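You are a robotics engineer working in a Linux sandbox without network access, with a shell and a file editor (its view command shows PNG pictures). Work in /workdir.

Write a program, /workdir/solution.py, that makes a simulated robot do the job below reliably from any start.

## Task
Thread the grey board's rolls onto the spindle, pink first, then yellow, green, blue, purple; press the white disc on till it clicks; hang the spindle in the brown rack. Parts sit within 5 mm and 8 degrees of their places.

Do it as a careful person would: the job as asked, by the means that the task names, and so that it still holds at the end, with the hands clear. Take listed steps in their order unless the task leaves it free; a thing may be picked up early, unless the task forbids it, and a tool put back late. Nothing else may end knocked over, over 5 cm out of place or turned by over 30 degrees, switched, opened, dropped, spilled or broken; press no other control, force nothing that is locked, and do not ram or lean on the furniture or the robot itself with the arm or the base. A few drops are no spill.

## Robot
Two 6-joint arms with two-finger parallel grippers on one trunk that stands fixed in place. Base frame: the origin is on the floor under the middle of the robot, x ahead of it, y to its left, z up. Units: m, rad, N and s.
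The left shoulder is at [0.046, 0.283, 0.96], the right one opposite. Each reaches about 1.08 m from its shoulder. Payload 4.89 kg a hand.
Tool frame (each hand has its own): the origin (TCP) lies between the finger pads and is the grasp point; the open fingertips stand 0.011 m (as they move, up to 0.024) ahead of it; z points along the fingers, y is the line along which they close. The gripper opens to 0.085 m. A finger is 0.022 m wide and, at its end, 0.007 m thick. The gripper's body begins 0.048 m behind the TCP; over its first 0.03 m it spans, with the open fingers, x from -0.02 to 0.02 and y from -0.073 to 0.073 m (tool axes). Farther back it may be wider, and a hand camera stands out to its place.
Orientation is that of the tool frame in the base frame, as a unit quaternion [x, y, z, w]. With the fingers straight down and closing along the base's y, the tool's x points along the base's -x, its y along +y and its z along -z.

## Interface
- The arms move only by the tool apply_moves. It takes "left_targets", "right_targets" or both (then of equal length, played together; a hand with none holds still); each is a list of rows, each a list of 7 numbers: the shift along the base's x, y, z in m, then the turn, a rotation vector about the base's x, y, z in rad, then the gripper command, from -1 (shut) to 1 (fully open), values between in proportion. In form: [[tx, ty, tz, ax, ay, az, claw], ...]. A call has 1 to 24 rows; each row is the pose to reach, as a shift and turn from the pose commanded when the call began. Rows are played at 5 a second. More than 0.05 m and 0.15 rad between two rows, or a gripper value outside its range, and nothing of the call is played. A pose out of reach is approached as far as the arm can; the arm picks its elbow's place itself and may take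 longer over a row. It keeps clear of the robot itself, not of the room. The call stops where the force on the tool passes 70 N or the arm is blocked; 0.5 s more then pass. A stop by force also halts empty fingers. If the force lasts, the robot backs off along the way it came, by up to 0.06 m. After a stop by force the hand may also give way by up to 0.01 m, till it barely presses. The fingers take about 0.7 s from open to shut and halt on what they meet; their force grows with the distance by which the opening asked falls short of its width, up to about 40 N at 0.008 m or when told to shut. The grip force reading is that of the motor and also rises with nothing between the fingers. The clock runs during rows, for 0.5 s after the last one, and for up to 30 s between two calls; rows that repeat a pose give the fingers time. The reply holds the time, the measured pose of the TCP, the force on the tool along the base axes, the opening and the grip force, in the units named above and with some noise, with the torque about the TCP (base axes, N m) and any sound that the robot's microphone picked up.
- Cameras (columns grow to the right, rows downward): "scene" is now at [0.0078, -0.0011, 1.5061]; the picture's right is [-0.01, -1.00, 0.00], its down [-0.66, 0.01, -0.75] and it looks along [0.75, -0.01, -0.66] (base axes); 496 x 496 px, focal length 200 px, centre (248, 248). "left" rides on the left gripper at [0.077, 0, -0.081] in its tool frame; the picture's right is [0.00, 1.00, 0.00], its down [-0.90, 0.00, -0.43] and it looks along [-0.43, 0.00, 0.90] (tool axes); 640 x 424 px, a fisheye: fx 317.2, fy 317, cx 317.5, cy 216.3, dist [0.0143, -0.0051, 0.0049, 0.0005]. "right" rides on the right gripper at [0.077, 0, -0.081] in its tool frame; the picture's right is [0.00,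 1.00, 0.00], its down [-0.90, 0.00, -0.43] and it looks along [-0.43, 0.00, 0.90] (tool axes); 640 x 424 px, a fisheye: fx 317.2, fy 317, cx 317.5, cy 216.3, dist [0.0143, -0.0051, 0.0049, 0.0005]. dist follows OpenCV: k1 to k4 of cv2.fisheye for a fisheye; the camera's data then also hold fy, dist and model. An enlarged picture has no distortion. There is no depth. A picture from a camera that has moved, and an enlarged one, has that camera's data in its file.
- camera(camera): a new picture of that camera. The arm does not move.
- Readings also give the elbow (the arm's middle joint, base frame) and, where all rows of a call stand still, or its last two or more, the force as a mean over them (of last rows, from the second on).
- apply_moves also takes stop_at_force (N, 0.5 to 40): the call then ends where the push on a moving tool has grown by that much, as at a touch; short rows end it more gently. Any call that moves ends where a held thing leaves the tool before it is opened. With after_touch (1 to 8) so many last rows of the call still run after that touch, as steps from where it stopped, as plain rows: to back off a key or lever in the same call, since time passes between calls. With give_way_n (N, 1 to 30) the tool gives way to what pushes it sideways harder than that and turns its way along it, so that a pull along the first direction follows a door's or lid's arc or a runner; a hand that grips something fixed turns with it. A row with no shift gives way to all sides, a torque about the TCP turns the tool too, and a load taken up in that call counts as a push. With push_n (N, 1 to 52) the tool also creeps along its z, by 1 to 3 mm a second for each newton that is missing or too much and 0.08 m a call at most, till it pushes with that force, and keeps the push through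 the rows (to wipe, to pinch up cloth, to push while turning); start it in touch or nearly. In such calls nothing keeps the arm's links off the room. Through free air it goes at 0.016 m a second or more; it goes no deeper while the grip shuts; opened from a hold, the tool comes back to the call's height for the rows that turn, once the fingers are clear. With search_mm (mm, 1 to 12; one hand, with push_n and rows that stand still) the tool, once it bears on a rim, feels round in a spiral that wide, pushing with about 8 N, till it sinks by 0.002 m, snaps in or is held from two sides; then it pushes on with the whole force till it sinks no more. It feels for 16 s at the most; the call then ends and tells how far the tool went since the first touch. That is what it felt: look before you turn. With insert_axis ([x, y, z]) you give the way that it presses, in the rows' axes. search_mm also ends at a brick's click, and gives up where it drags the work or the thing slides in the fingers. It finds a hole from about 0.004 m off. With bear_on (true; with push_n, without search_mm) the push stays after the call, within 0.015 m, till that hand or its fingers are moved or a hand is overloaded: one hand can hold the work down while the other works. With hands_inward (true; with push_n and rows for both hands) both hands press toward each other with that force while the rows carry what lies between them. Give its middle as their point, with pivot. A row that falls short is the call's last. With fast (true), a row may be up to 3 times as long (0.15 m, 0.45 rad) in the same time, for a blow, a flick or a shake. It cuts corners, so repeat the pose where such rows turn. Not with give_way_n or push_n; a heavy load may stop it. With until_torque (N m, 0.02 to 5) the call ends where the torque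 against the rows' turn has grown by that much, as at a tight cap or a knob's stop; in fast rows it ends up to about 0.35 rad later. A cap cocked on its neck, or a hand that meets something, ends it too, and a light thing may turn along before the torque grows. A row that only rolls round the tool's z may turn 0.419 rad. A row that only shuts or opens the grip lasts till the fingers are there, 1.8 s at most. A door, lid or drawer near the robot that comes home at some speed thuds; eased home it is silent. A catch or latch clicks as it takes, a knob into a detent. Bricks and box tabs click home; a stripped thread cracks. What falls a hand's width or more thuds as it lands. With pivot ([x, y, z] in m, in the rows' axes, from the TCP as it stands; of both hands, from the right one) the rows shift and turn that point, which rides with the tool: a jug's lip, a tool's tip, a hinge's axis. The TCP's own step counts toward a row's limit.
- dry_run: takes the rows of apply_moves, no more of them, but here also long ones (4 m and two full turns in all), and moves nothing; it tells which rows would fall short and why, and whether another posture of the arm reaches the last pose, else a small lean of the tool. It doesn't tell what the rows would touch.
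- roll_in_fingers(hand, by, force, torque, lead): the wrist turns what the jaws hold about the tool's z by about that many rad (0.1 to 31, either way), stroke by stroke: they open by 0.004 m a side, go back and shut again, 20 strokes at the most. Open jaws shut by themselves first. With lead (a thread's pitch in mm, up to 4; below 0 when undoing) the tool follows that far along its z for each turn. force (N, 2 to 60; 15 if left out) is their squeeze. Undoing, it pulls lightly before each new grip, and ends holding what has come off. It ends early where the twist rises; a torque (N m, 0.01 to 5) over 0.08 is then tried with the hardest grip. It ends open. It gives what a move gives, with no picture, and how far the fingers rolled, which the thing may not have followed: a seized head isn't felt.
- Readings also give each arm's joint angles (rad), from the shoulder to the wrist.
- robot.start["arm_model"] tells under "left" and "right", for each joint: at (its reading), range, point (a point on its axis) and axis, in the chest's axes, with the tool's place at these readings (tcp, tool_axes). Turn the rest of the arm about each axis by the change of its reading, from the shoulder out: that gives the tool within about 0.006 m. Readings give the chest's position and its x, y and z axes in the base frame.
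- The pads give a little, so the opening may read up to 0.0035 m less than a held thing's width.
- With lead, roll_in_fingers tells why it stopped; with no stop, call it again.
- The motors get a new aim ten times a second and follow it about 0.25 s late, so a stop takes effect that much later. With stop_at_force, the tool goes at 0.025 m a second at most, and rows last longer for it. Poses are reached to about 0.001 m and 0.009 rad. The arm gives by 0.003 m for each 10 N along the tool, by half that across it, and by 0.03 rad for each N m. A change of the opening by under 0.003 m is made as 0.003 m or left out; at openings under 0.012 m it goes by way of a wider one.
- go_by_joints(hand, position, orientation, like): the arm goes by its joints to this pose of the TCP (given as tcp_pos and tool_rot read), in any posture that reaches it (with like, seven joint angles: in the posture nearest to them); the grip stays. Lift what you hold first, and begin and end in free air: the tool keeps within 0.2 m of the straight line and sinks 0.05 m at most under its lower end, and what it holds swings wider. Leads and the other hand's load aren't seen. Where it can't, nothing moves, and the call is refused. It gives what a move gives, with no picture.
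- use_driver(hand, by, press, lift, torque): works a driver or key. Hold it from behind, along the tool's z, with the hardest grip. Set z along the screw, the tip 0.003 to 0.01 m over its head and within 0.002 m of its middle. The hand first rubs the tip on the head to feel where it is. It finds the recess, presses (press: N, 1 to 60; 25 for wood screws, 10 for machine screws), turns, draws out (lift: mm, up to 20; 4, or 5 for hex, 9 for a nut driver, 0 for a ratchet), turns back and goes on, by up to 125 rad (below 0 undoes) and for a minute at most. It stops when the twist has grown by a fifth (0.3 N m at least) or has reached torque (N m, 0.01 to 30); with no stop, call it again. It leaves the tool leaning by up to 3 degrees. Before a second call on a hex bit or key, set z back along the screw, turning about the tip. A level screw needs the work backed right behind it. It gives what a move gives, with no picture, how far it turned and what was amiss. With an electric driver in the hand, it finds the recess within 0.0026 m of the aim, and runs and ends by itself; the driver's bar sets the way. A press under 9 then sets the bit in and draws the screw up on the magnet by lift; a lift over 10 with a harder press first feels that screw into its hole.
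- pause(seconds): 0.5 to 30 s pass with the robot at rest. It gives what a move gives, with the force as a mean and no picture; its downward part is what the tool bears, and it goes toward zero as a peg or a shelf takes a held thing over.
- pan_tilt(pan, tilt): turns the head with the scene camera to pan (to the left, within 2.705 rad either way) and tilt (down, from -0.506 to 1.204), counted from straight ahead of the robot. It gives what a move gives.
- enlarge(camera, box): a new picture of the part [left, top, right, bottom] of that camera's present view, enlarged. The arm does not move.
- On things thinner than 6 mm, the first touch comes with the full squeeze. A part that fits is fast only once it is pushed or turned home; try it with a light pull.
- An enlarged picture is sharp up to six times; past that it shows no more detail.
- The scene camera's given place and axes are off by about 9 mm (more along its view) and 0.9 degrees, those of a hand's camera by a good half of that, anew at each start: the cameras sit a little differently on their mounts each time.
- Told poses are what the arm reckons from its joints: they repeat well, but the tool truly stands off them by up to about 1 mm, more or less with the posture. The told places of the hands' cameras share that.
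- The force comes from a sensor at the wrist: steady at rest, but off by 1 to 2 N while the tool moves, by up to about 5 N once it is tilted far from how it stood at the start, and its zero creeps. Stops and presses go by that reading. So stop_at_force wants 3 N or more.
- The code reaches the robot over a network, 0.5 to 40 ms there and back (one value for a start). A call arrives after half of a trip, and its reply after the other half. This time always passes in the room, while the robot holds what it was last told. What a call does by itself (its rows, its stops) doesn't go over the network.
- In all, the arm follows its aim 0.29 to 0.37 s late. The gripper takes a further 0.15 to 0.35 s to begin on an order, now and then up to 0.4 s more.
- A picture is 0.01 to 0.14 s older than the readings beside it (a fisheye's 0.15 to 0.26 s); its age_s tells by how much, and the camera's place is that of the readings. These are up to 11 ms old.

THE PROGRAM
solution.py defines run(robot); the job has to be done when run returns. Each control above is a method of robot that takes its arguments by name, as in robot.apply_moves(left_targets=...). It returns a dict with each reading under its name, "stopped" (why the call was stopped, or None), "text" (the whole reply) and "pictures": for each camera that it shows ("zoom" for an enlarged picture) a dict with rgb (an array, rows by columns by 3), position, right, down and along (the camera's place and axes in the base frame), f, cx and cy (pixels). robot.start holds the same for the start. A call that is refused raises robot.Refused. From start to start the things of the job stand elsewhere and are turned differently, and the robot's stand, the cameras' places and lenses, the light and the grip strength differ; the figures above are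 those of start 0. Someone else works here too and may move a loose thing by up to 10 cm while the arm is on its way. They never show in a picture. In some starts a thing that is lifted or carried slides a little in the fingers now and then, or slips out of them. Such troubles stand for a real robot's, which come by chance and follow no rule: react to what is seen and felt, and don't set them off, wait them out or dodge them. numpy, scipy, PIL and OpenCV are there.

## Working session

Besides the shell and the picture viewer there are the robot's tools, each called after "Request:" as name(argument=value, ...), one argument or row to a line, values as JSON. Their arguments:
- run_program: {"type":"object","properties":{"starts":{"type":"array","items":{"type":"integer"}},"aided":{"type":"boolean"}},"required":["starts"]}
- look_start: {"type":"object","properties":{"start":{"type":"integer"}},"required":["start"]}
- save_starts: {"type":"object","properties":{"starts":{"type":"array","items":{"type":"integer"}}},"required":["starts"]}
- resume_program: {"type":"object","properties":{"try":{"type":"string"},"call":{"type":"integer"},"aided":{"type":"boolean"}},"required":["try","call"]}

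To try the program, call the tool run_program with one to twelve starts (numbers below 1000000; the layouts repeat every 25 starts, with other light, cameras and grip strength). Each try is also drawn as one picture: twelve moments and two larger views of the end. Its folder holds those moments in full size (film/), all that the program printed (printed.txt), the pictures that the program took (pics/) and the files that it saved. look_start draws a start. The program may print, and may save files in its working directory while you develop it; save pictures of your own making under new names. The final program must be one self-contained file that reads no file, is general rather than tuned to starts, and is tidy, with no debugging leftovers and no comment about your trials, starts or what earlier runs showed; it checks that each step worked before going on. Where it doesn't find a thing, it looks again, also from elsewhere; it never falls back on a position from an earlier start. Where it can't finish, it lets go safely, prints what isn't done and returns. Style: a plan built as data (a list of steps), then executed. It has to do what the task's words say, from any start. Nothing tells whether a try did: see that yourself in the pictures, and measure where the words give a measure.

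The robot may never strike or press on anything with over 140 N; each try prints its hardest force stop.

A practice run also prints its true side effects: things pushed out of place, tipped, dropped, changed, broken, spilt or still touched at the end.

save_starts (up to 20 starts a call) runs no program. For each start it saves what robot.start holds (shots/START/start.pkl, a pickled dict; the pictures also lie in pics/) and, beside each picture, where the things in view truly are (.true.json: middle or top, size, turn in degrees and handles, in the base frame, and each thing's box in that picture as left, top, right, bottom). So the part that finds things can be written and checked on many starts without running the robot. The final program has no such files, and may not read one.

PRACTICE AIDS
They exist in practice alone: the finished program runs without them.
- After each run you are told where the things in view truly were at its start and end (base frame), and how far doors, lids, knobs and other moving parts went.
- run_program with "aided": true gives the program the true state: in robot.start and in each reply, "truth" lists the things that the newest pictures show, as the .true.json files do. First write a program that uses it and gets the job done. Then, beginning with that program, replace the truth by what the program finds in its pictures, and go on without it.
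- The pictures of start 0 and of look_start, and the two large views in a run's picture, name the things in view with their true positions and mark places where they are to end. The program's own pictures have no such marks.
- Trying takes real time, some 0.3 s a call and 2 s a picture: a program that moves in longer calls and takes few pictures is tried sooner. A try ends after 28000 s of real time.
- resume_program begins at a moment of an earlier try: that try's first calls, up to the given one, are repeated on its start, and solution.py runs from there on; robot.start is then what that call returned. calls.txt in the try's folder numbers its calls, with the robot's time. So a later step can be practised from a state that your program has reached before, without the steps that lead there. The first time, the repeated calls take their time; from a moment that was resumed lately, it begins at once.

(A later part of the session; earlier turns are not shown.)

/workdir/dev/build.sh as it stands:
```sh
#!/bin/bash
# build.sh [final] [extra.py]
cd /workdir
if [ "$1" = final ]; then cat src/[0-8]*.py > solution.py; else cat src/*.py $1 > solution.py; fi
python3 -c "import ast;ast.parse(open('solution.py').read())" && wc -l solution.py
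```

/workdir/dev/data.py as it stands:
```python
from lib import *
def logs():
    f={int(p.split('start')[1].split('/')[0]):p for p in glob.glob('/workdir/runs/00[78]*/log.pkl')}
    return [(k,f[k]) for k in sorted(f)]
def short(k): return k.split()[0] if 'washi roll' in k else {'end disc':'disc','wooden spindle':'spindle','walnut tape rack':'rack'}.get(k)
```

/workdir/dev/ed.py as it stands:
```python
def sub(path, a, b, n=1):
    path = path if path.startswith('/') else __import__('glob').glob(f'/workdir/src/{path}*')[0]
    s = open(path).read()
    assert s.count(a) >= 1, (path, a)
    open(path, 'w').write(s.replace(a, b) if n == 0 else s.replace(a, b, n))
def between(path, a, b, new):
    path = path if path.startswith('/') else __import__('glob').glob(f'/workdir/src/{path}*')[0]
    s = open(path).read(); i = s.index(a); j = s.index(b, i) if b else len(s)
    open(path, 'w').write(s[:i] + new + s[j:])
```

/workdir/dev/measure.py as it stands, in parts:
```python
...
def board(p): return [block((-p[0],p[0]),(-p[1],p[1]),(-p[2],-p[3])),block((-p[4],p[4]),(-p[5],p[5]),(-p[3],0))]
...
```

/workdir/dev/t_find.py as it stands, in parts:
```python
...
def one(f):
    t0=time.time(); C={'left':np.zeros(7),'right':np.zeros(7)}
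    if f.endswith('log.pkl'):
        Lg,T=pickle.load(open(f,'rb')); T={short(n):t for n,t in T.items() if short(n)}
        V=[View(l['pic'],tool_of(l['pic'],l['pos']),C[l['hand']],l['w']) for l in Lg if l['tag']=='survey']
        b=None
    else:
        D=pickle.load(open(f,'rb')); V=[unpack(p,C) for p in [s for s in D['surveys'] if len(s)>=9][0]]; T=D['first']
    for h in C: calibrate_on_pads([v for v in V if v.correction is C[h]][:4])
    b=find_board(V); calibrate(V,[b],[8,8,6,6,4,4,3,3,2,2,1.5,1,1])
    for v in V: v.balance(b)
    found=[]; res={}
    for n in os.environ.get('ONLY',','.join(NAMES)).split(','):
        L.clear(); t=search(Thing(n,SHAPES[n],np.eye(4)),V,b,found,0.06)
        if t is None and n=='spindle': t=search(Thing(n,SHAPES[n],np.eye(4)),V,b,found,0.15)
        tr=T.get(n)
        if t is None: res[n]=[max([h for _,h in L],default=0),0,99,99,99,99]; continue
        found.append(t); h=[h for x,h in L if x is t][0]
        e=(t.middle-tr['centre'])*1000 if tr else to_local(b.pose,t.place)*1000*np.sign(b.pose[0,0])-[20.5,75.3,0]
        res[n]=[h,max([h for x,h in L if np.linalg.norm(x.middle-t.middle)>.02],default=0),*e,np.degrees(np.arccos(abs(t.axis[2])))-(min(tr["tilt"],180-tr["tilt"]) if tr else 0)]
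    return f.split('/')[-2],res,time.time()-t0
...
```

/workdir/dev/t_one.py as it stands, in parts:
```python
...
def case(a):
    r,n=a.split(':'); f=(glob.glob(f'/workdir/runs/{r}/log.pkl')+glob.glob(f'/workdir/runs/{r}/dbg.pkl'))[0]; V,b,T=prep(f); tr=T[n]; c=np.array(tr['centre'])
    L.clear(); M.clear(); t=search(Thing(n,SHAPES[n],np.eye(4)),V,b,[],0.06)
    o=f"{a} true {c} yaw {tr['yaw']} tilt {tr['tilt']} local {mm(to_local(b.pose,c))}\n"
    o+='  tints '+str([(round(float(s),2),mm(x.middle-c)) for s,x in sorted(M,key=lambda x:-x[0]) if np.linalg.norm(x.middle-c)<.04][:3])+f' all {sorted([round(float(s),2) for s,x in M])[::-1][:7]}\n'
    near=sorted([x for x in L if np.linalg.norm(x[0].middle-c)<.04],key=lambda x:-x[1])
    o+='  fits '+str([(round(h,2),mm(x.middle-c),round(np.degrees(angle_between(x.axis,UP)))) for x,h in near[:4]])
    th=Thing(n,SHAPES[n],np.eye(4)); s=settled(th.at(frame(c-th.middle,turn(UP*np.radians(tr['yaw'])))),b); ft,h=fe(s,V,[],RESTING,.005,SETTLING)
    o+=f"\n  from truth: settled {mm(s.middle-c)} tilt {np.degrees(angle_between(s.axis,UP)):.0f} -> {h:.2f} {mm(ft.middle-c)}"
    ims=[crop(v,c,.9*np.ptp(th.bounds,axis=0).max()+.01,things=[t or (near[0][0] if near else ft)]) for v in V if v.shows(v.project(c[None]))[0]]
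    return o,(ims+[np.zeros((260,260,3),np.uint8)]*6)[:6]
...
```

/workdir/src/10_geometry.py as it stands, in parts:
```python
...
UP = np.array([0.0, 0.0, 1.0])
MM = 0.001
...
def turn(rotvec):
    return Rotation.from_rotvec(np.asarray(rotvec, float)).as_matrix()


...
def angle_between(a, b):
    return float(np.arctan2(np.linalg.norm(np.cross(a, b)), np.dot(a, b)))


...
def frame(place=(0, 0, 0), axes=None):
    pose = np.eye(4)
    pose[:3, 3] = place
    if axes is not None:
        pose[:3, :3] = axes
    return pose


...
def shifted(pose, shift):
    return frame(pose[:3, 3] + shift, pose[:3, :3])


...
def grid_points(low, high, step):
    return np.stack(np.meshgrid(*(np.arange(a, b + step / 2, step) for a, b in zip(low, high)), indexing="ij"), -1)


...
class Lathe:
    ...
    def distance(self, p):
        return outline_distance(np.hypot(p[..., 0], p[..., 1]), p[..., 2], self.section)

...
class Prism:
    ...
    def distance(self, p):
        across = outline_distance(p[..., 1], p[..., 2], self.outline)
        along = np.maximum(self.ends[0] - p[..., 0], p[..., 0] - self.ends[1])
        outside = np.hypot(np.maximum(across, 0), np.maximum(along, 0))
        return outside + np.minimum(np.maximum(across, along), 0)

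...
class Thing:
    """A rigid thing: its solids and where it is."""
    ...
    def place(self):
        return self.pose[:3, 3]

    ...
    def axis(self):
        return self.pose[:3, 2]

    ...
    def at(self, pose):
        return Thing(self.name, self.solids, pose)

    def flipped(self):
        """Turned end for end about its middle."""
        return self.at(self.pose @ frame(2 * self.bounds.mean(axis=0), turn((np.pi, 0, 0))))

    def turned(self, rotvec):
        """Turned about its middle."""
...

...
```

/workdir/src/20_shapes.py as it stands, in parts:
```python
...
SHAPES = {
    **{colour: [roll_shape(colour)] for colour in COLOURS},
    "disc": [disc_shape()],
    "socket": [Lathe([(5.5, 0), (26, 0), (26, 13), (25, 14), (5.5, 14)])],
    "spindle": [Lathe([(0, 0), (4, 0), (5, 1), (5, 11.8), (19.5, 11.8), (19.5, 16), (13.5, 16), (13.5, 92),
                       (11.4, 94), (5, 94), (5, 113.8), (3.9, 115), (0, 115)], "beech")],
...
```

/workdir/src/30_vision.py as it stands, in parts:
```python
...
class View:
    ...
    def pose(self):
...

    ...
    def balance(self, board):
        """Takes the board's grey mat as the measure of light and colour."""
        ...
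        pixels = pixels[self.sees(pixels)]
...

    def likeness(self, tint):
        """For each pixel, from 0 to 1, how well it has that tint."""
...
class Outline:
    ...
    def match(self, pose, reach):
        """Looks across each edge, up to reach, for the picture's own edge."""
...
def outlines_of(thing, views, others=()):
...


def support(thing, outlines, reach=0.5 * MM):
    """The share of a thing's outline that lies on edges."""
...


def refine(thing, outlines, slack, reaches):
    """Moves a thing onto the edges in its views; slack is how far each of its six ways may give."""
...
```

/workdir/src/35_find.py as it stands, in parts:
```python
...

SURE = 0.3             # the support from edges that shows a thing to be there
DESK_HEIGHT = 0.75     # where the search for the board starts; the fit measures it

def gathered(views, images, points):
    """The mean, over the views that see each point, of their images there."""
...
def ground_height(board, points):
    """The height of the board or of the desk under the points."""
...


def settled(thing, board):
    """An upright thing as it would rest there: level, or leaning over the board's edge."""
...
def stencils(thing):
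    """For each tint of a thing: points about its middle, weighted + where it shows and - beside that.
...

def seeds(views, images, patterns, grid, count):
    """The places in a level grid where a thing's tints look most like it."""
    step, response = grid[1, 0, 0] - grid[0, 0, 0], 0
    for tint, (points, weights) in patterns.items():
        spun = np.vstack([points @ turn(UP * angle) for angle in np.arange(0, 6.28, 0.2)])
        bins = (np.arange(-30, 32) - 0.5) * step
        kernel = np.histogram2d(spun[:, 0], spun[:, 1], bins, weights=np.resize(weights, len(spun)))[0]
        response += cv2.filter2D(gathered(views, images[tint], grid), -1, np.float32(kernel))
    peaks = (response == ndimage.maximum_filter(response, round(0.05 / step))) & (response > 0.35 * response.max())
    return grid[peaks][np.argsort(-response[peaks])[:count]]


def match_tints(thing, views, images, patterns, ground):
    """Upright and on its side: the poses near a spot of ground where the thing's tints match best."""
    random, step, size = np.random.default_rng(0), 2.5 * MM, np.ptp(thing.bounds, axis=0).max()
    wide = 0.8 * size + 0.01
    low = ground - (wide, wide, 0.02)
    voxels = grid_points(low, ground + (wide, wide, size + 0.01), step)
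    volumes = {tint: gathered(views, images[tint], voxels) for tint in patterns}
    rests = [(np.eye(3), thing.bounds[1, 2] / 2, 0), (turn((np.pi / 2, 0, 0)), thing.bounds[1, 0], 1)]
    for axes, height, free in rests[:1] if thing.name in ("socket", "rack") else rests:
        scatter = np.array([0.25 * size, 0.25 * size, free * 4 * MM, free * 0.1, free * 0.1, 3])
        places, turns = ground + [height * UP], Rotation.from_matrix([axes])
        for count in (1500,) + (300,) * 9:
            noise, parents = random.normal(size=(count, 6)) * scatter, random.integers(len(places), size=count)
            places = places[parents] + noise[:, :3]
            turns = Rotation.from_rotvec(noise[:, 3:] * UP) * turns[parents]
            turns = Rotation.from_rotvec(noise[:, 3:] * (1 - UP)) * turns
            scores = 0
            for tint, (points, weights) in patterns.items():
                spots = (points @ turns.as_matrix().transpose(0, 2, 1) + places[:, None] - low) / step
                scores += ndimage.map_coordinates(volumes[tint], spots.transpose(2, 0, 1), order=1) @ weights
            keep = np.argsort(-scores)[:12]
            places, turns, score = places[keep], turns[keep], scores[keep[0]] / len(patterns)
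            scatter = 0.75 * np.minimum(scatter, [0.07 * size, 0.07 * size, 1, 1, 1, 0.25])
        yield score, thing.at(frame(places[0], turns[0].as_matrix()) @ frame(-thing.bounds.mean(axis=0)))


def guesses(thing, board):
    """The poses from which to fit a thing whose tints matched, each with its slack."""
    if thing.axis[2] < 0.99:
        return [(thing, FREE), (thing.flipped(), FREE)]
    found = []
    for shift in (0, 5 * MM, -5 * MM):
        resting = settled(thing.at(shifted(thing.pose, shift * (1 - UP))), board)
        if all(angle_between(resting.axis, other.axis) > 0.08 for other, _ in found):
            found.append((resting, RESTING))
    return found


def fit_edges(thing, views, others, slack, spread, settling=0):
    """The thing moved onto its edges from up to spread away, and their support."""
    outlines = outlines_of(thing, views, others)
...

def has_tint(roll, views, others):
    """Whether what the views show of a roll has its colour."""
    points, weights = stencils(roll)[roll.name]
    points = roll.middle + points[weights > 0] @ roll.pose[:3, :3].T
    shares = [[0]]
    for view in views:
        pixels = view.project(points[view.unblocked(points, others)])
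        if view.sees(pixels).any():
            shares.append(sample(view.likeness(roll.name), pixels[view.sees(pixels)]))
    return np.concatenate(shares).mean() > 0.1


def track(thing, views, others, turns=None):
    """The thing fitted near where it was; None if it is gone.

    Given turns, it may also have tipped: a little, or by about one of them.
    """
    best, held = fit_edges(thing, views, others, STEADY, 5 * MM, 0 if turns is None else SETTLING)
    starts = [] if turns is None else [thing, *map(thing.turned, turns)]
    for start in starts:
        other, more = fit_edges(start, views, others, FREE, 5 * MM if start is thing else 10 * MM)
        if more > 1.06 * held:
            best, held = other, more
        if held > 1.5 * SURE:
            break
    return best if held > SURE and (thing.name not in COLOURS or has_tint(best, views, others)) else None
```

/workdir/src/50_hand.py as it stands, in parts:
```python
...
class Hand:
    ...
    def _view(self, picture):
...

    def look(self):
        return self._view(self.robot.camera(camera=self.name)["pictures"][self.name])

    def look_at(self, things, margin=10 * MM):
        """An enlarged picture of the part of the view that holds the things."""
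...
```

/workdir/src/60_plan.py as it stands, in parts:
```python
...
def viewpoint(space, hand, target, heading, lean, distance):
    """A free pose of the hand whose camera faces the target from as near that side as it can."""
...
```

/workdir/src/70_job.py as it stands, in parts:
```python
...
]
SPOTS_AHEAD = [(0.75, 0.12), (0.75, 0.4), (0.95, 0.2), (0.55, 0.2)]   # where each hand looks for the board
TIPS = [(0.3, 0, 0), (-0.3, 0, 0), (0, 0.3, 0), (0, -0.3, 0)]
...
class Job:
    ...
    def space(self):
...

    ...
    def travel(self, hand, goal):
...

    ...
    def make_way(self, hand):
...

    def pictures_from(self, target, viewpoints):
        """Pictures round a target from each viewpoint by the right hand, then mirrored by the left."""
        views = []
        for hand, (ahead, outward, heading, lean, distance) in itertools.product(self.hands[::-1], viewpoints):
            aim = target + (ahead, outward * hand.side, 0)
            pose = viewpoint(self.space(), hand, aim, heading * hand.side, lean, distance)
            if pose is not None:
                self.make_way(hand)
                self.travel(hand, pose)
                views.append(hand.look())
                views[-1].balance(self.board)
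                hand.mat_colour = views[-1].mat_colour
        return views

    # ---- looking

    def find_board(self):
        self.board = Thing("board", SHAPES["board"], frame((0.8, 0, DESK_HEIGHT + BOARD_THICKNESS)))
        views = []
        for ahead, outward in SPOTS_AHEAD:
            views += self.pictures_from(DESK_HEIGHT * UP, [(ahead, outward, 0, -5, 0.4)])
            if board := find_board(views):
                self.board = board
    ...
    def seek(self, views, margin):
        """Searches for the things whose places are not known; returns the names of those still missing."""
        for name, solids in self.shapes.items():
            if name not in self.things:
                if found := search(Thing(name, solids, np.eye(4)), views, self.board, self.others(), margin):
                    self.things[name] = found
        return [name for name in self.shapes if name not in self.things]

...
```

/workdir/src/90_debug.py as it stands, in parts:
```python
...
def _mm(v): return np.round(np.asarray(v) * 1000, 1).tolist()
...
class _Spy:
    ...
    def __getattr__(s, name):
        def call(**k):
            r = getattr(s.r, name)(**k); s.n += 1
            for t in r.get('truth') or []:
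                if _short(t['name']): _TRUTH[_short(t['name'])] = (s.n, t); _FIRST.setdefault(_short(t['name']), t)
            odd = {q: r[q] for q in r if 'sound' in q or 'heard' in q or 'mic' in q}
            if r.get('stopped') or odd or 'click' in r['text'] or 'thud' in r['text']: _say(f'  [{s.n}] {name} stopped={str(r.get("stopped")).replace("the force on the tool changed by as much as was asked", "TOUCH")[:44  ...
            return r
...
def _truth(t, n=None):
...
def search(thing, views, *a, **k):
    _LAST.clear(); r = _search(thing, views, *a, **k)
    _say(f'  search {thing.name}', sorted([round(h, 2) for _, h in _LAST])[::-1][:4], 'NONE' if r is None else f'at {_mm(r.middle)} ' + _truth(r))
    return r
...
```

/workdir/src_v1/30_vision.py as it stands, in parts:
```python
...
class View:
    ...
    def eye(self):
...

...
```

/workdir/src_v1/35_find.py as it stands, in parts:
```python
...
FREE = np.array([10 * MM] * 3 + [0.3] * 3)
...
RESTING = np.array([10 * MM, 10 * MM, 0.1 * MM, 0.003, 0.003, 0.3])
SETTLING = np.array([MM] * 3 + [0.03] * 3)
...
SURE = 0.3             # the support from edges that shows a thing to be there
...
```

View /tmp/m.jpg

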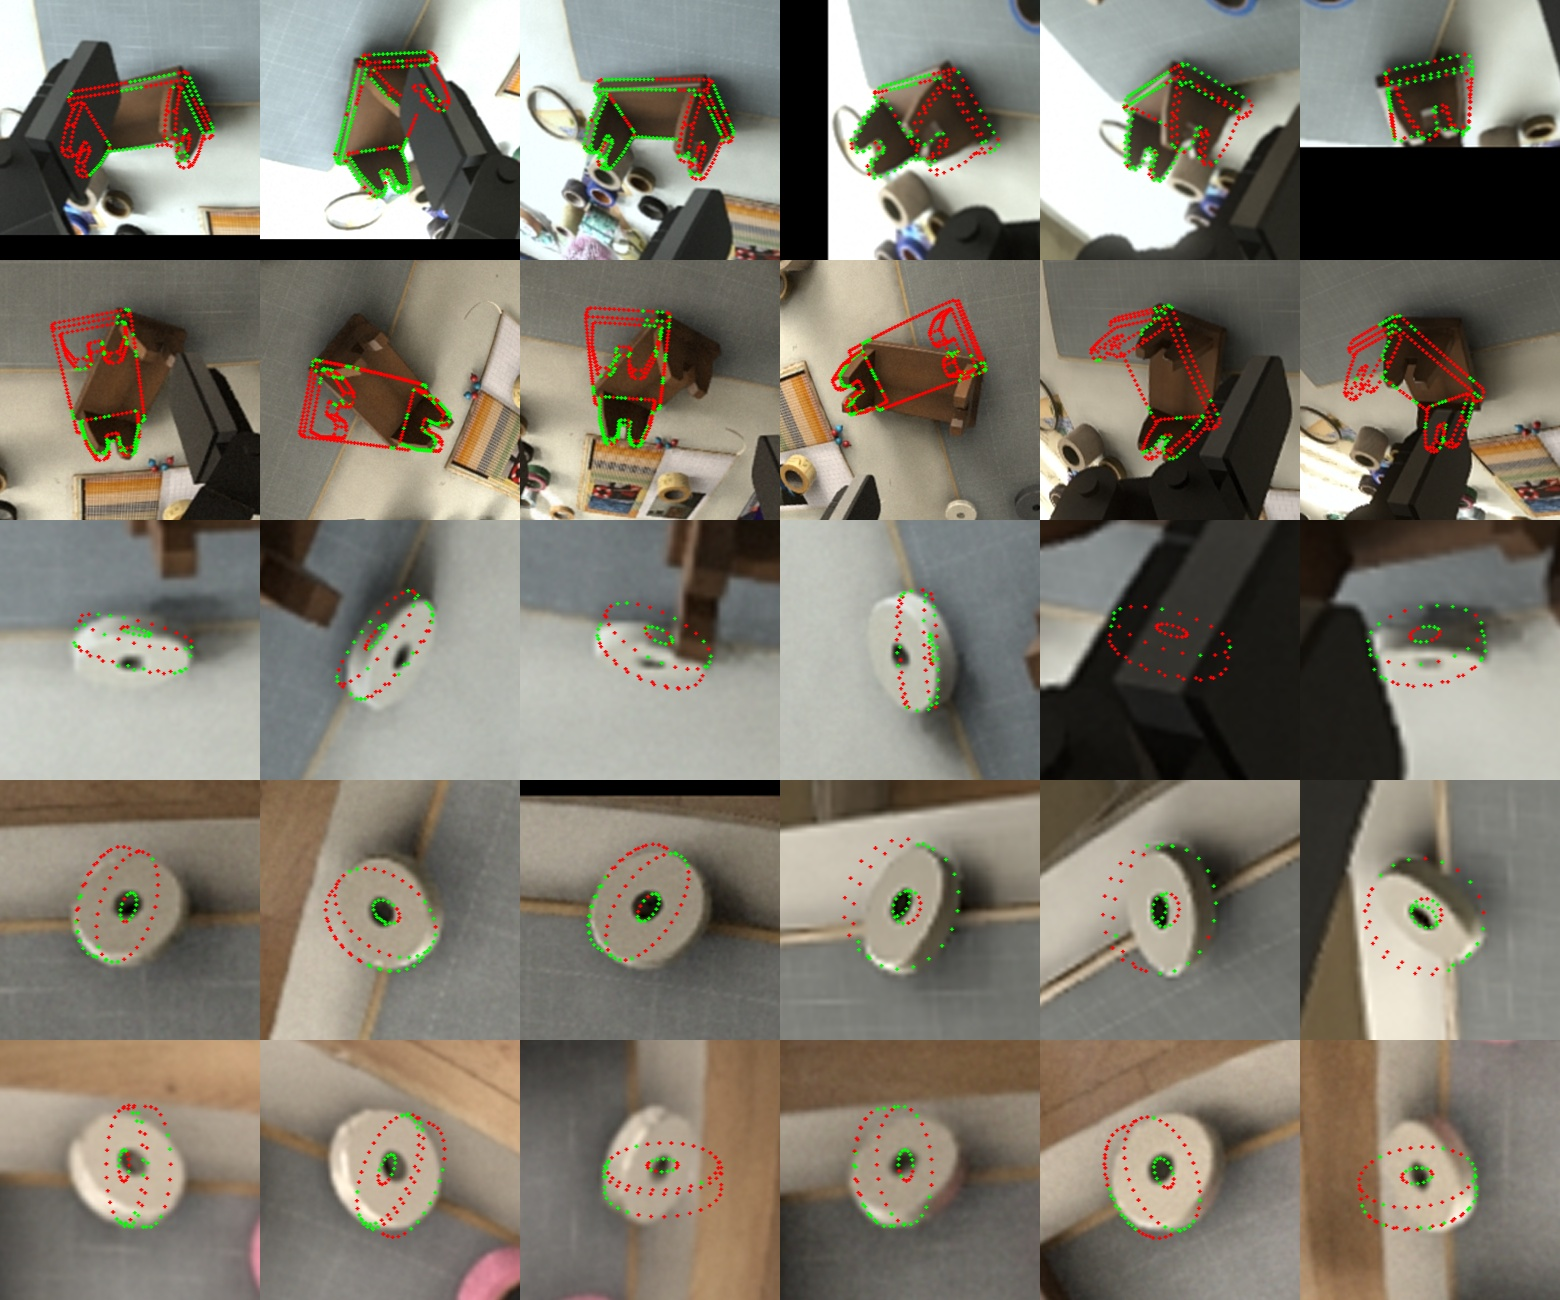

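```bash
cd /workdir/dev; python3 - <<'EOF'
from ed import *
between('35','def match_tints(','def has_tint(','''def match_tints(thing, views, images, patterns, ground):
    """Upright and on its side: the poses near a spot of ground where the thing's tints match best."""
    random, step, size = np.random.default_rng(0), 2.5 * MM, np.ptp(thing.bounds, axis=0).max()
    wide = 0.8 * size + 0.01
    low = ground - (wide, wide, 0.02)
    voxels = grid_points(low, ground + (wide, wide, size + 0.01), step)
    volumes = {tint: gathered(views, images[tint], voxels) for tint in patterns}
    rests = [(np.eye(3), thing.bounds[1, 2] / 2, 0.4), (turn((np.pi / 2, 0, 0)), thing.bounds[1, 0], 1)]
    for axes, height, free in rests[:1] if thing.name in ("socket", "rack") else rests:
        scatter = np.array([0.2 * size, 0.2 * size, free * 4 * MM, free * 0.1, free * 0.1, 3])
        places, turns = ground + [height * UP], Rotation.from_matrix([axes])
        for count in (3000,) + (400,) * 9:
            noise, parents = random.normal(size=(count, 6)) * scatter, random.integers(len(places), size=count)
            places = places[parents] + noise[:, :3]
            turns = Rotation.from_rotvec(noise[:, 3:] * UP) * turns[parents]
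            turns = Rotation.from_rotvec(noise[:, 3:] * (1 - UP)) * turns
            scores = 0
            for tint, (points, weights) in patterns.items():
                spots = (points @ turns.as_matrix().transpose(0, 2, 1) + places[:, None] - low) / step
                scores += ndimage.map_coordinates(volumes[tint], spots.transpose(2, 0, 1), order=1) @ weights
            keep = np.argsort(-scores)[:20]
            places, turns, score = places[keep], turns[keep], scores[keep[0]] / len(patterns)
            scatter = 0.78 * np.minimum(scatter, [0.07 * size, 0.07 * size, 1, 1, 1, 0.25])
        yield score, thing.at(frame(places[0], turns[0].as_matrix()) @ frame(-thing.bounds.mean(axis=0)))


def guesses(thing, board):
    """The poses from which to fit a thing whose tints matched, each with its slack."""
    if thing.axis[2] < 0.7:
        return [(thing, FREE), (thing.flipped(), FREE)]
    found = []
    for shift in (0, 5 * MM, -5 * MM):
        resting = settled(thing.at(shifted(thing.pose, shift * (1 - UP))), board)
        if all(angle_between(resting.axis, other.axis) > 0.08 for other, _ in found):
            found.append((resting, RESTING))
    return found


def fit_edges(thing, views, others, slack, spreads, settling=0):
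    """The thing moved onto its edges from up to the first of the spreads away, and their support."""
    outlines = outlines_of(thing, views, others)
    if not outlines:
        return thing, 0.0
    for spread in spreads:
        shifts = grid_points([-spread] * 3, [spread] * 3, spread / 5).reshape(-1, 3)
        shifts = shifts[np.abs(shifts[:, 2]) < 2 * slack[2]]
        votes = sum(outline.votes(thing.pose, shifts, spread / 7) for outline in outlines)
        thing = thing.at(shifted(thing.pose, shifts[votes.argmax()]))
    thing = refine(thing, outlines, slack, (3, 2.5, 2, 2, 1.5))
    outlines = outlines_of(thing, views, others)
    thing = refine(thing, outlines, np.maximum(slack, settling), (1.5, 1, 1, 0.7, 0.5, 0.5, 0.3, 0.3))
    return thing, support(thing, outlines)


def search(thing, views, board, others, margin):
    """Looks for a thing on the board and up to margin beyond it; None if it isn't there."""
    patterns = stencils(thing)
    images = {tint: [view.likeness(tint) for view in views] for tint in patterns}
    reach = np.abs(board.pose[:3, :3]) @ (board.bounds[1] + (margin, margin, 0))
    grid = grid_points(board.place - reach, board.place + reach, 2.5 * MM)[:, :, 0]
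    lift = min(thing.bounds[1, 2], 14 * MM) * UP
    grid[..., 2] = ndimage.uniform_filter(ground_height(board, grid), 15)
    spreads = (20 * MM, 7 * MM) if thing.name in ("rack", "spindle") else (10 * MM,)
    best, found = SURE, None
    for seed in seeds(views, images, patterns, grid + lift):
        if any(other.distance(seed[None])[0] < 0 for other in others):
            continue
        for score, rough in match_tints(thing, views, images, patterns, seed - lift):
            for guess, slack in guesses(rough, board) if score > 0.1 else ():
                fit, held = fit_edges(guess, views, others, slack, spreads, SETTLING)
                if held > best:
                    best, found = held, fit
        if best > PLAIN:
            break
    return found


''')
sub('35','''def seeds(views, images, patterns, grid, count):
    """The places in a level grid where a thing's tints look most like it."""''','''def seeds(views, images, patterns, grid):
    """The places in a level grid where a thing's tints look most like it, the likeliest first."""''')
sub('35','[:count]]','[:10]]')
sub('35','''SURE = 0.3             # the support from edges that shows a thing to be there
''','''SURE = 0.33            # the support from edges that shows a thing to be there
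PLAIN = 0.42           # so much support that no better fit is looked for
''')
sub('35','STEADY, 5 * MM, 0 if','STEADY, [5 * MM], 0 if')
sub('35','FREE, 5 * MM if start is thing else 10 * MM)','FREE, [5 * MM if start is thing else 10 * MM])')
sub('35','held > 1.5 * SURE','held > PLAIN')
sub('/workdir/dev/t_one.py','RESTING,.005,','RESTING,[.005],')
EOF
export OMP_NUM_THREADS=1 OPENBLAS_NUM_THREADS=1; python3 t_one.py 007_start7:rack 008_start13:rack 007_start0:disc 008_start14:disc 008_start17:disc
```

```text
007_start7:rack true [ 0.93 -0.33  0.79] yaw 110.0 tilt 9 local [126.6, -191.8, 32.1]
  tints [(0.36, [21.6, -8.9, -7.0]), (0.31, [15.7, 1.3, -0.2])] all [0.36, 0.31, 0.19, 0.18, 0.17]
  fits [(0.21, [8.5, 4.8, -2.5], 8), (0.2, [12.2, 0.9, -2.2], 9)]
  from truth: settled [-0.0, -0.0, -0.6] tilt 9 -> 0.44 [1.2, 0.3, -0.8]
008_start13:rack true [ 0.88 -0.13  0.79] yaw 161.0 tilt 7 local [122.4, -104.9, 32.3]
  tints [(0.31, [-3.6, 2.3, 5.5])] all [0.31]
  fits [(0.45, [-0.2, 1.0, 0.6], 7), (0.31, [-2.7, 0.3, -1.2], 2)]
  from truth: settled [-0.0, -0.0, -0.1] tilt 7 -> 0.45 [-0.2, 1.0, 0.6]
007_start0:disc true [ 0.97 -0.17  0.76] yaw 9.0 tilt 25 local [120.9, -96.8, 3.1]
  tints [(0.64, [1.3, 0.3, 0.1]), (0.63, [5.2, -1.2, 7.1])] all [0.92, 0.89, 0.89, 0.72, 0.69, 0.69, 0.68]
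  fits [(0.39, [-0.2, 0.3, 1.0], 24), (0.27, [-1.4, -0.0, 1.1], 1), (0.24, [-4.0, 8.4, -4.8], 111), (0.23, [-2.1, 0.6, -0.3], 68)]
  from truth: settled [-0.0, -0.0, 0.3] tilt 23 -> 0.39 [-0.4, 0.3, 1.2]
008_start14:disc true [ 0.73 -0.28  0.76] yaw -69.0 tilt 26 local [-119.7, -72.8, 4.1]
  tints [(0.89, [-1.4, -0.6, -1.2]), (0.79, [-3.7, -4.0, 3.0])] all [0.93, 0.9, 0.89, 0.79]
  fits [(0.49, [-0.0, -0.5, -0.2], 25), (0.47, [-0.1, -0.8, -0.6], 22), (0.33, [-0.5, -1.2, -0.7], 3), (0.3, [-2.4, -4.5, -0.1], 107)]
  from truth: settled [0.0, 0.0, -0.2] tilt 25 -> 0.50 [-0.0, -0.5, -0.2]
008_start17:disc true [ 0.68 -0.03  0.76] yaw 52.0 tilt 27 local [-119.6, -18.6, 4.6]
  tints [(0.88, [-1.9, -1.0, -1.2]), (0.83, [-2.4, 3.2, 3.2])] all [0.92, 0.88, 0.88, 0.83]
  fits [(0.46, [-0.2, -1.5, 0.0], 27), (0.39, [0.2, -1.5, -0.3], 20), (0.36, [0.2, -1.4, -0.4], 2), (0.22, [-0.6, -2.5, 9.4], 96)]
  from truth: settled [0.0, 0.0, -0.6] tilt 25 -> 0.47 [-0.1, -1.5, 0.0]
```

```bash
cd /workdir/dev; python3 - <<'EOF'
from ed import *
sub('35','''        yield score, thing.at(frame(places[0], turns[0].as_matrix()) @ frame(-thing.bounds.mean(axis=0)))
''','''        rough = thing.at(frame(places[0], turns[0].as_matrix()) @ frame(-thing.bounds.mean(axis=0)))
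        if score > 0.1:
            yield from (rough.turned(yaw * UP) for yaw in ((0,) if thing.is_round else (0, 0.2, -0.2, 0.4, -0.4)))
''')
between('35','''    for seed in seeds(''','def has_tint','''    for seed in seeds(views, images, patterns, grid + lift):
        if all(other.distance(seed[None])[0] > 0 for other in others):
            for rough in match_tints(thing, views, images, patterns, seed - lift):
                fits = [fit_edges(guess, views, others, slack, spreads, SETTLING)
                        for guess, slack in guesses(rough, board)]
                found, best = max([(found, best), *fits], key=lambda fit: fit[1])
                if best > PLAIN:
                    return found
    return found


''')
sub('/workdir/dev/t_one.py','''[(round(float(s),2),mm(x.middle-c)) for s,x in sorted(M,key=lambda x:-x[0]) if np.linalg.norm(x.middle-c)<.04][:3])+f' all {sorted([round(float(s),2) for s,x in M])[::-1][:7]}\\n\'''','''[(mm(x.middle-c),round(np.degrees(np.arctan2(x.pose[1,0],x.pose[0,0])))) for x in M if np.linalg.norm(x.middle-c)<.04][:3])+f' of {len(M)}\\n\'''')
EOF
export OMP_NUM_THREADS=1 OPENBLAS_NUM_THREADS=1; python3 t_one.py 007_start7:rack 008_start24:spindle 007_start10:spindle; cd ..; dev/build.sh
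```

```text
007_start7:rack true [ 0.93 -0.33  0.79] yaw 110.0 tilt 9 local [126.6, -191.8, 32.1]
  tints [([15.7, 1.3, -0.2], 94), ([15.7, 1.3, -0.2], 106)] of 2
  fits [(0.44, [1.4, 0.2, -1.0], 9), (0.2, [12.2, 0.9, -2.2], 9)]
  from truth: settled [-0.0, -0.0, -0.6] tilt 9 -> 0.44 [1.2, 0.3, -0.8]
008_start24:spindle true [0.63 0.19 0.81] yaw -85.0 tilt 0 local [-122.9, 239.1, 48.6]
  tints [([9.5, -13.3, 0.6], 142), ([9.6, -13.4, -1.7], 142), ([9.1, -16.1, 5.0], -27)] of 20
  fits [(0.31, [1.1, -2.0, 6.3], 0), (0.31, [1.1, -2.0, 6.4], 0), (0.3, [1.1, -2.0, 6.4], 0)]
  from truth: settled [0.0, 0.0, 0.1] tilt 0 -> 0.39 [-0.4, -0.1, 0.0]
007_start10:spindle true [ 0.66 -0.43  0.82] yaw -149.0 tilt 0 local [-82.7, -226.3, 57.5]
  tints [([1.7, 5.7, 6.5], -131), ([1.6, 1.0, -0.8], -126), ([-0.8, -5.2, -9.3], -130)] of 19
  fits [(0.33, [0.9, -0.6, -0.7], 1), (0.29, [3.7, 6.9, -0.1], 2), (0.29, [3.6, 6.6, -0.1], 1), (0.29, [3.6, 6.5, -0.2], 1)]
  from truth: settled [0.0, 0.0, 0.0] tilt 0 -> 0.33 [0.9, -0.6, -0.7]
1586 solution.py
```

```bash
cd /workdir/dev; python3 - <<'EOF'
from ed import *
sub('35','''    for shift in (0, 5 * MM, -5 * MM):
        resting = settled(thing.at(shifted(thing.pose, shift * (1 - UP))), board)
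        if all(angle_between(resting.axis, other.axis) > 0.08 for other, _ in found):
''','''    for shift in (0, 5 * MM, -5 * MM, 12 * MM, -12 * MM):
        resting = settled(thing.at(shifted(thing.pose, shift * (1 - UP))), board)
        if all(angle_between(resting.axis, other.axis) > 0.1 or abs(resting.place[2] - other.place[2]) > 4 * MM
               for other, _ in found):
''')
sub('35','''    """Looks for a thing on the board and up to margin beyond it; None if it isn't there."""''','''    """Looks for a thing on the board and up to margin beyond it; gives its likeliest fits with their support."""''')
between('35','''    best, found = SURE, None''','def has_tint','''    found = []
    for seed in seeds(views, images, patterns, grid + lift):
        if any(other.distance(seed[None])[0] < 0 for other in others):
            continue
        best = thing, 0
        for rough in match_tints(thing, views, images, patterns, seed - lift):
            fits = [fit_edges(guess, views, others, slack, spreads, SETTLING) for guess, slack in guesses(rough, board)]
            best = max([best, *fits], key=lambda fit: fit[1])
            if best[1] > PLAIN:
                return [best]
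        found.append(best)
    return sorted((fit for fit in found if fit[1] > LIKELY), key=lambda fit: -fit[1])[:3]


''')
sub('35','''SURE = 0.33            # the support from edges that shows a thing to be there
PLAIN = 0.42           # so much support that no better fit is looked for
''','''LIKELY = 0.24          # the support from edges that makes a fit worth a closer look
SURE = 0.33            # that shows a thing to be where it is expected
PLAIN = 0.42           # that leaves no doubt
''')
between('70','    def pictures_from(','    # ---- looking','''    def pictures_from(self, target, viewpoints, subject=None):
        """Pictures round a target from each viewpoint by the right hand, then mirrored by the left."""
        views = []
        for hand, (ahead, outward, heading, lean, distance) in itertools.product(self.hands[::-1], viewpoints):
            aim = target + (ahead, outward * hand.side, 0)
            pose = viewpoint(self.space(), hand, aim, heading * hand.side, lean, distance)
            if pose is not None:
                self.make_way(hand)
                self.travel(hand, pose)
                views.append(hand.look_at([subject], 0.02) if subject else hand.look(self.board))
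        return views

''')
between('70','        for name, solids in self.shapes.items():','        return [name for','''        for name in [name for name in self.shapes if name not in self.things]:
            others = self.others()
            for fit, held in search(Thing(name, self.shapes[name], np.eye(4)), views, self.board, others, margin):
                if held <= PLAIN:
                    fit = track(fit, self.pictures_from(fit.middle, CLOSE_UPS, fit), others, TIPS)
                if fit:
                    self.things[name] = fit
                    break
''')
sub('70','SPOTS_AHEAD =','CLOSE_UPS = [(0, 0, -40, 0, 0.3), (0, 0, 40, -10, 0.3)]\nSPOTS_AHEAD =')
sub('50','''    def look(self):
        return self._view(self.robot.camera(camera=self.name)["pictures"][self.name])
''','''    def look(self, board):
        view = self._view(self.robot.camera(camera=self.name)["pictures"][self.name])
        view.balance(board)
        self.mat_colour = view.mat_colour
        return view
''')
sub('90',"""'NONE' if r is None else f'at {_mm(r.middle)} ' + _truth(r))""","""'NONE' if not r else f'at {_mm(r[0][0].middle)} ' + _truth(r[0][0]))""")
sub('/workdir/dev/t_find.py','''t=search(Thing(n,SHAPES[n],np.eye(4)),V,b,found,0.06)
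        if t is None and n=='spindle': t=search(Thing(n,SHAPES[n],np.eye(4)),V,b,found,0.15)''','''t=(search(Thing(n,SHAPES[n],np.eye(4)),V,b,found,0.15 if n=='spindle' else .06) or [[None]])[0][0]''')
sub('/workdir/dev/t_one.py','t=search(Thing(n,SHAPES[n],np.eye(4)),V,b,[],0.06)','t=(search(Thing(n,SHAPES[n],np.eye(4)),V,b,[],0.06) or [[None]])[0][0]')
EOF
cat > sum.py <<'EOF'
# sum.py run-glob : what is worth a look in the logs
import sys,glob,re
for a in sys.argv[1:]:
  for f in sorted(glob.glob(f'/workdir/runs/{a}/log.txt'),key=lambda f:int(re.search(r'start(\d+)',f)[1])):
    L=open(f).read().splitlines(); print('#',f.split('/')[-2],L[-1][:18]); n=0
    for i,l in enumerate(L):
        show=l.startswith('!!') or 'LOST' in l or 'NONE' in l or 'Traceback' in l or 'Error' in l
        if 'stopped=' in l and 'TOUCH' not in l and "'snap'" not in l: show=True
        m=re.search(r'true@(\d+) \[(.*?)\] tilt ([\d.]+)/(\d+)',l)
        k=re.match(r'\s*\[(\d+)\]',l)
        if m and (not k or k[1]==m[1]):
            e=[float(x) for x in m[2].split(',')]; d=abs(float(m[3])-int(m[4])); d=min(d,abs(180-float(m[3])-int(m[4])))
            if max(map(abs,e))>2.6 or d>6: show=True
        m=re.search(r'sup ([\d.]+)',l)
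        if m and float(m[1])<.37: show=True
        m=re.search(r'moved \[(.*?)\]',l)
        if m and max(abs(float(x)) for x in m[1].split(','))>4: show=True
        m=re.search(r'feel short ([-\d.]+)',l)
        if m and float(m[1])>5.5: show=True
        if show:
            n+=1
            if n<=14: print(l[:190].replace(', ',','))
EOF
cd ..; dev/build.sh
```

```text
1596 solution.py
```

Request:
run_program(
  starts=[2,3,0,7],
  aided=true,
)

```text
start 2: the program ran to its end; ended at 592 s after 178 calls; force stops 0; side effects: none; picture: runs/013_start2/film.png
truly, at the start (base frame, m): walnut tape rack middle [0.729, -0.1, 0.791], turned -13.0 degrees; wooden spindle middle [0.946, -0.049, 0.766], turned 89.0 degrees; pink washi roll middle [0.858, 0.156, 0.766], turned -39.0 degrees; yellow washi roll middle [0.816, -0.26, 0.766], turned 88.0 degrees; green washi roll middle [0.653, 0.161, 0.766], turned -114.0 degrees; blue washi roll middle [0.674, -0.201, 0.766], turned 45.0 degrees; purple washi roll middle [0.697, -0.002, 0.766], turned -55.0 degrees; end disc middle [0.681, -0.289, 0.761], turned 60.0 degrees; grey craft board middle [0.75, 0.01, 0.761], turned -90.0 degrees
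truly, at the end (base frame, m): walnut tape rack middle [0.729, -0.1, 0.791], turned -13.0 degrees; wooden spindle middle [0.946, -0.049, 0.766], turned 89.0 degrees; pink washi roll middle [0.858, 0.156, 0.766], turned -39.0 degrees; yellow washi roll middle [0.816, -0.26, 0.766], turned 88.0 degrees; green washi roll middle [0.653, 0.161, 0.766], turned -114.0 degrees; blue washi roll middle [0.674, -0.201, 0.766], turned 45.0 degrees; purple washi roll middle [0.697, -0.002, 0.766], turned -55.0 degrees; end disc middle [0.681, -0.289, 0.761], turned 60.0 degrees
truly, parts that move: bead page marker turns from -100 (shut) to 100 (open) degrees: 0.4 at the start, 0.4 to 0.4 on the way, 0.4 at the end; bead page marker turns from -100 (shut) to 100 (open) degrees: 0.4 at the start, 0.4 to 0.4 on the way, 0.4 at the end; bead page marker turns from -100 (shut) to 100 (open) degrees: 0.4 at the start, 0.4 to 0.4 on the way, 0.4 at the end; squared page turns from 0 (shut) to 180 (open) degrees: 180 at the start, 180 to 180 on the way, 180 at the end; page marker knot turns from -85 (shut) to 85 (open) degrees: -0.2 at the start, -0.2 to -0.2 on the way, -0.2 at the end
stand the spindle in the board's socket: neither hand can take the spindle as it lies
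stand the spindle in the board's socket: neither hand can take the spindle as it lies
stand the spindle in the board's socket: neither hand can take the spindle as it lies
stand the spindle in the board's socket: neither hand can take the spindle as it lies
stand the spindle in the board's socket: neither hand can take the spindle as it lies
stand the spindle in the board's socket: neither hand can take the spindle as it lies
not done: stand the spindle in the board's socket; thread the pink roll; thread the yellow roll; thread the green roll; thread the blue roll; thread the purple roll; set the white disc on; press the disc till it clicks; hang the spindle in the rack

start 3: the program ran to its end; ended at 494 s after 206 calls; force stops 0; side effects: none; picture: runs/013_start3/film.png
truly, at the start (base frame, m): walnut tape rack middle [0.909, -0.186, 0.791], turned 56.0 degrees; wooden spindle middle [0.773, -0.116, 0.787], turned 154.0 degrees; pink washi roll middle [0.698, -0.092, 0.766], turned 80.0 degrees; yellow washi roll middle [0.781, -0.121, 0.766], turned -150.0 degrees; green washi roll middle [0.793, -0.207, 0.766], turned -163.0 degrees; blue washi roll middle [0.894, -0.037, 0.766], turned 74.0 degrees; purple washi roll middle [0.739, 0.144, 0.766], turned 41.0 degrees; end disc middle [0.684, 0.044, 0.762], turned -111.0 degrees
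truly, at the end (base frame, m): walnut tape rack middle [0.912, -0.189, 0.791], turned 59.0 degrees; wooden spindle middle [0.912, -0.189, 0.805], turned 149.0 degrees; pink washi roll middle [0.929, -0.161, 0.804], turned 149.0 degrees; yellow washi roll middle [0.921, -0.173, 0.804], turned 149.0 degrees; green washi roll middle [0.913, -0.186, 0.804], turned -31.0 degrees; blue washi roll middle [0.904, -0.201, 0.804], turned 148.0 degrees; purple washi roll middle [0.897, -0.214, 0.804], turned -32.0 degrees; end disc middle [0.89, -0.224, 0.805], turned 149.0 degrees
truly, parts that move: bead page marker turns from -100 (shut) to 100 (open) degrees: 0.4 at the start, 0.4 to 0.4 on the way, 0.4 at the end; bead page marker turns from -100 (shut) to 100 (open) degrees: 0.4 at the start, 0.4 to 0.4 on the way, 0.4 at the end; bead page marker turns from -100 (shut) to 100 (open) degrees: 0.4 at the start, 0.4 to 0.4 on the way, 0.4 at the end; squared page turns from 0 (shut) to 180 (open) degrees: 180 at the start, 180 to 180 on the way, 180 at the end; journal front cover turns from 0 (shut) to 180 (open) degrees: 180 at the start, 180 to 180 on the way, 180 at the end
done

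start 0: the program ran to its end; ended at 651 s after 204 calls; force stops 0; side effects: none; picture: runs/013_start0/film.png
truly, at the start (base frame, m): walnut tape rack middle [0.881, -0.114, 0.791], turned 92.0 degrees; wooden spindle middle [1.062, -0.05, 0.766], turned 75.0 degrees; pink washi roll middle [0.816, 0.188, 0.766], turned -2.0 degrees; yellow washi roll middle [0.979, -0.296, 0.765], turned -82.0 degrees; green washi roll middle [0.792, 0.091, 0.766], turned -64.0 degrees; blue washi roll middle [0.748, -0.045, 0.766], turned 141.0 degrees; purple washi roll middle [0.774, -0.128, 0.766], turned -24.0 degrees; end disc middle [0.972, -0.173, 0.762], turned 9.0 degrees; grey craft board middle [0.848, -0.082, 0.761], turned -88.0 degrees
truly, at the end (base frame, m): walnut tape rack middle [0.881, -0.114, 0.791], turned 92.0 degrees; wooden spindle middle [1.062, -0.05, 0.766], turned 75.0 degrees; pink washi roll middle [0.816, 0.188, 0.766], turned -2.0 degrees; yellow washi roll middle [0.979, -0.296, 0.765], turned -82.0 degrees; green washi roll middle [0.792, 0.091, 0.766], turned -64.0 degrees; blue washi roll middle [0.748, -0.045, 0.766], turned 141.0 degrees; purple washi roll middle [0.774, -0.128, 0.766], turned -24.0 degrees; end disc middle [0.972, -0.173, 0.762], turned 9.0 degrees
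truly, parts that move: bead page marker turns from -100 (shut) to 100 (open) degrees: 0.4 at the start, 0.4 to 0.4 on the way, 0.4 at the end; bead page marker turns from -100 (shut) to 100 (open) degrees: 0.4 at the start, 0.4 to 0.4 on the way, 0.4 at the end; bead page marker turns from -100 (shut) to 100 (open) degrees: 0.4 at the start, 0.4 to 0.4 on the way, 0.4 at the end; checked page turns from 0 (shut) to 180 (open) degrees: -0 at the start, -0 to -0 on the way, -0 at the end; squared page turns from 0 (shut) to 180 (open) degrees: 180 at the start, 180 to 180 on the way, 180 at the end; journal front cover turns from 0 (shut) to 180 (open) degrees: 180 at the start, 180 to 180 on the way, 180 at the end; page marker knot turns from -85 (shut) to 85 (open) degrees: -0 at the start, -0 to -0 on the way, -0 at the end
stand the spindle in the board's socket: neither hand can take the spindle as it lies
stand the spindle in the board's socket: neither hand can take the spindle as it lies
stand the spindle in the board's socket: neither hand can take the spindle as it lies
stand the spindle in the board's socket: neither hand can take the spindle as it lies
stand the spindle in the board's socket: neither hand can take the spindle as it lies
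stand the spindle in the board's socket: neither hand can take the spindle as it lies
not done: stand the spindle in the board's socket; thread the pink roll; thread the yellow roll; thread the green roll; thread the blue roll; thread the purple roll; set the white disc on; press the disc till it clicks; hang the spindle in the rack

start 7: the program ran to its end; ended at 661 s after 274 calls; force stops 0; side effects: none; picture: runs/013_start7/film.png
truly, at the start (base frame, m): walnut tape rack middle [0.929, -0.325, 0.79], turned 110.0 degrees; wooden spindle middle [0.739, -0.145, 0.816], turned -78.0 degrees; pink washi roll middle [0.693, 0.095, 0.766], turned -54.0 degrees; yellow washi roll middle [0.752, -0.217, 0.766], turned -7.0 degrees; green washi roll middle [0.917, 0.033, 0.764], turned -178.0 degrees; blue washi roll middle [0.818, -0.172, 0.766], turned -161.0 degrees; purple washi roll middle [0.715, -0.059, 0.766], turned -125.0 degrees; grey craft board middle [0.795, -0.14, 0.761], turned -88.0 degrees
truly, at the end (base frame, m): walnut tape rack middle [0.93, -0.325, 0.79], turned 110.0 degrees; wooden spindle middle [0.932, -0.325, 0.803], turned 45.0 degrees; pink washi roll middle [0.943, -0.357, 0.801], turned 39.0 degrees; yellow washi roll middle [0.938, -0.342, 0.802], turned 19.0 degrees; green washi roll middle [0.933, -0.327, 0.802], turned 167.0 degrees; blue washi roll middle [0.928, -0.312, 0.803], turned 19.0 degrees; purple washi roll middle [0.922, -0.298, 0.804], turned 28.0 degrees; end disc middle [0.918, -0.286, 0.805], turned 18.0 degrees
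truly, parts that move: bead page marker turns from -100 (shut) to 100 (open) degrees: 0.4 at the start, 0.4 to 0.4 on the way, 0.4 at the end; bead page marker turns from -100 (shut) to 100 (open) degrees: 0.4 at the start, 0.4 to 0.4 on the way, 0.4 at the end; bead page marker turns from -100 (shut) to 100 (open) degrees: 0.4 at the start, 0.4 to 0.4 on the way, 0.4 at the end; squared page turns from 0 (shut) to 180 (open) degrees: 180 at the start, 180 to 180 on the way, 180 at the end; journal front cover turns from 0 (shut) to 180 (open) degrees: 180 at the start, 180 to 180 on the way, 180 at the end
thread the green roll: the spindle is not where it was
done
```

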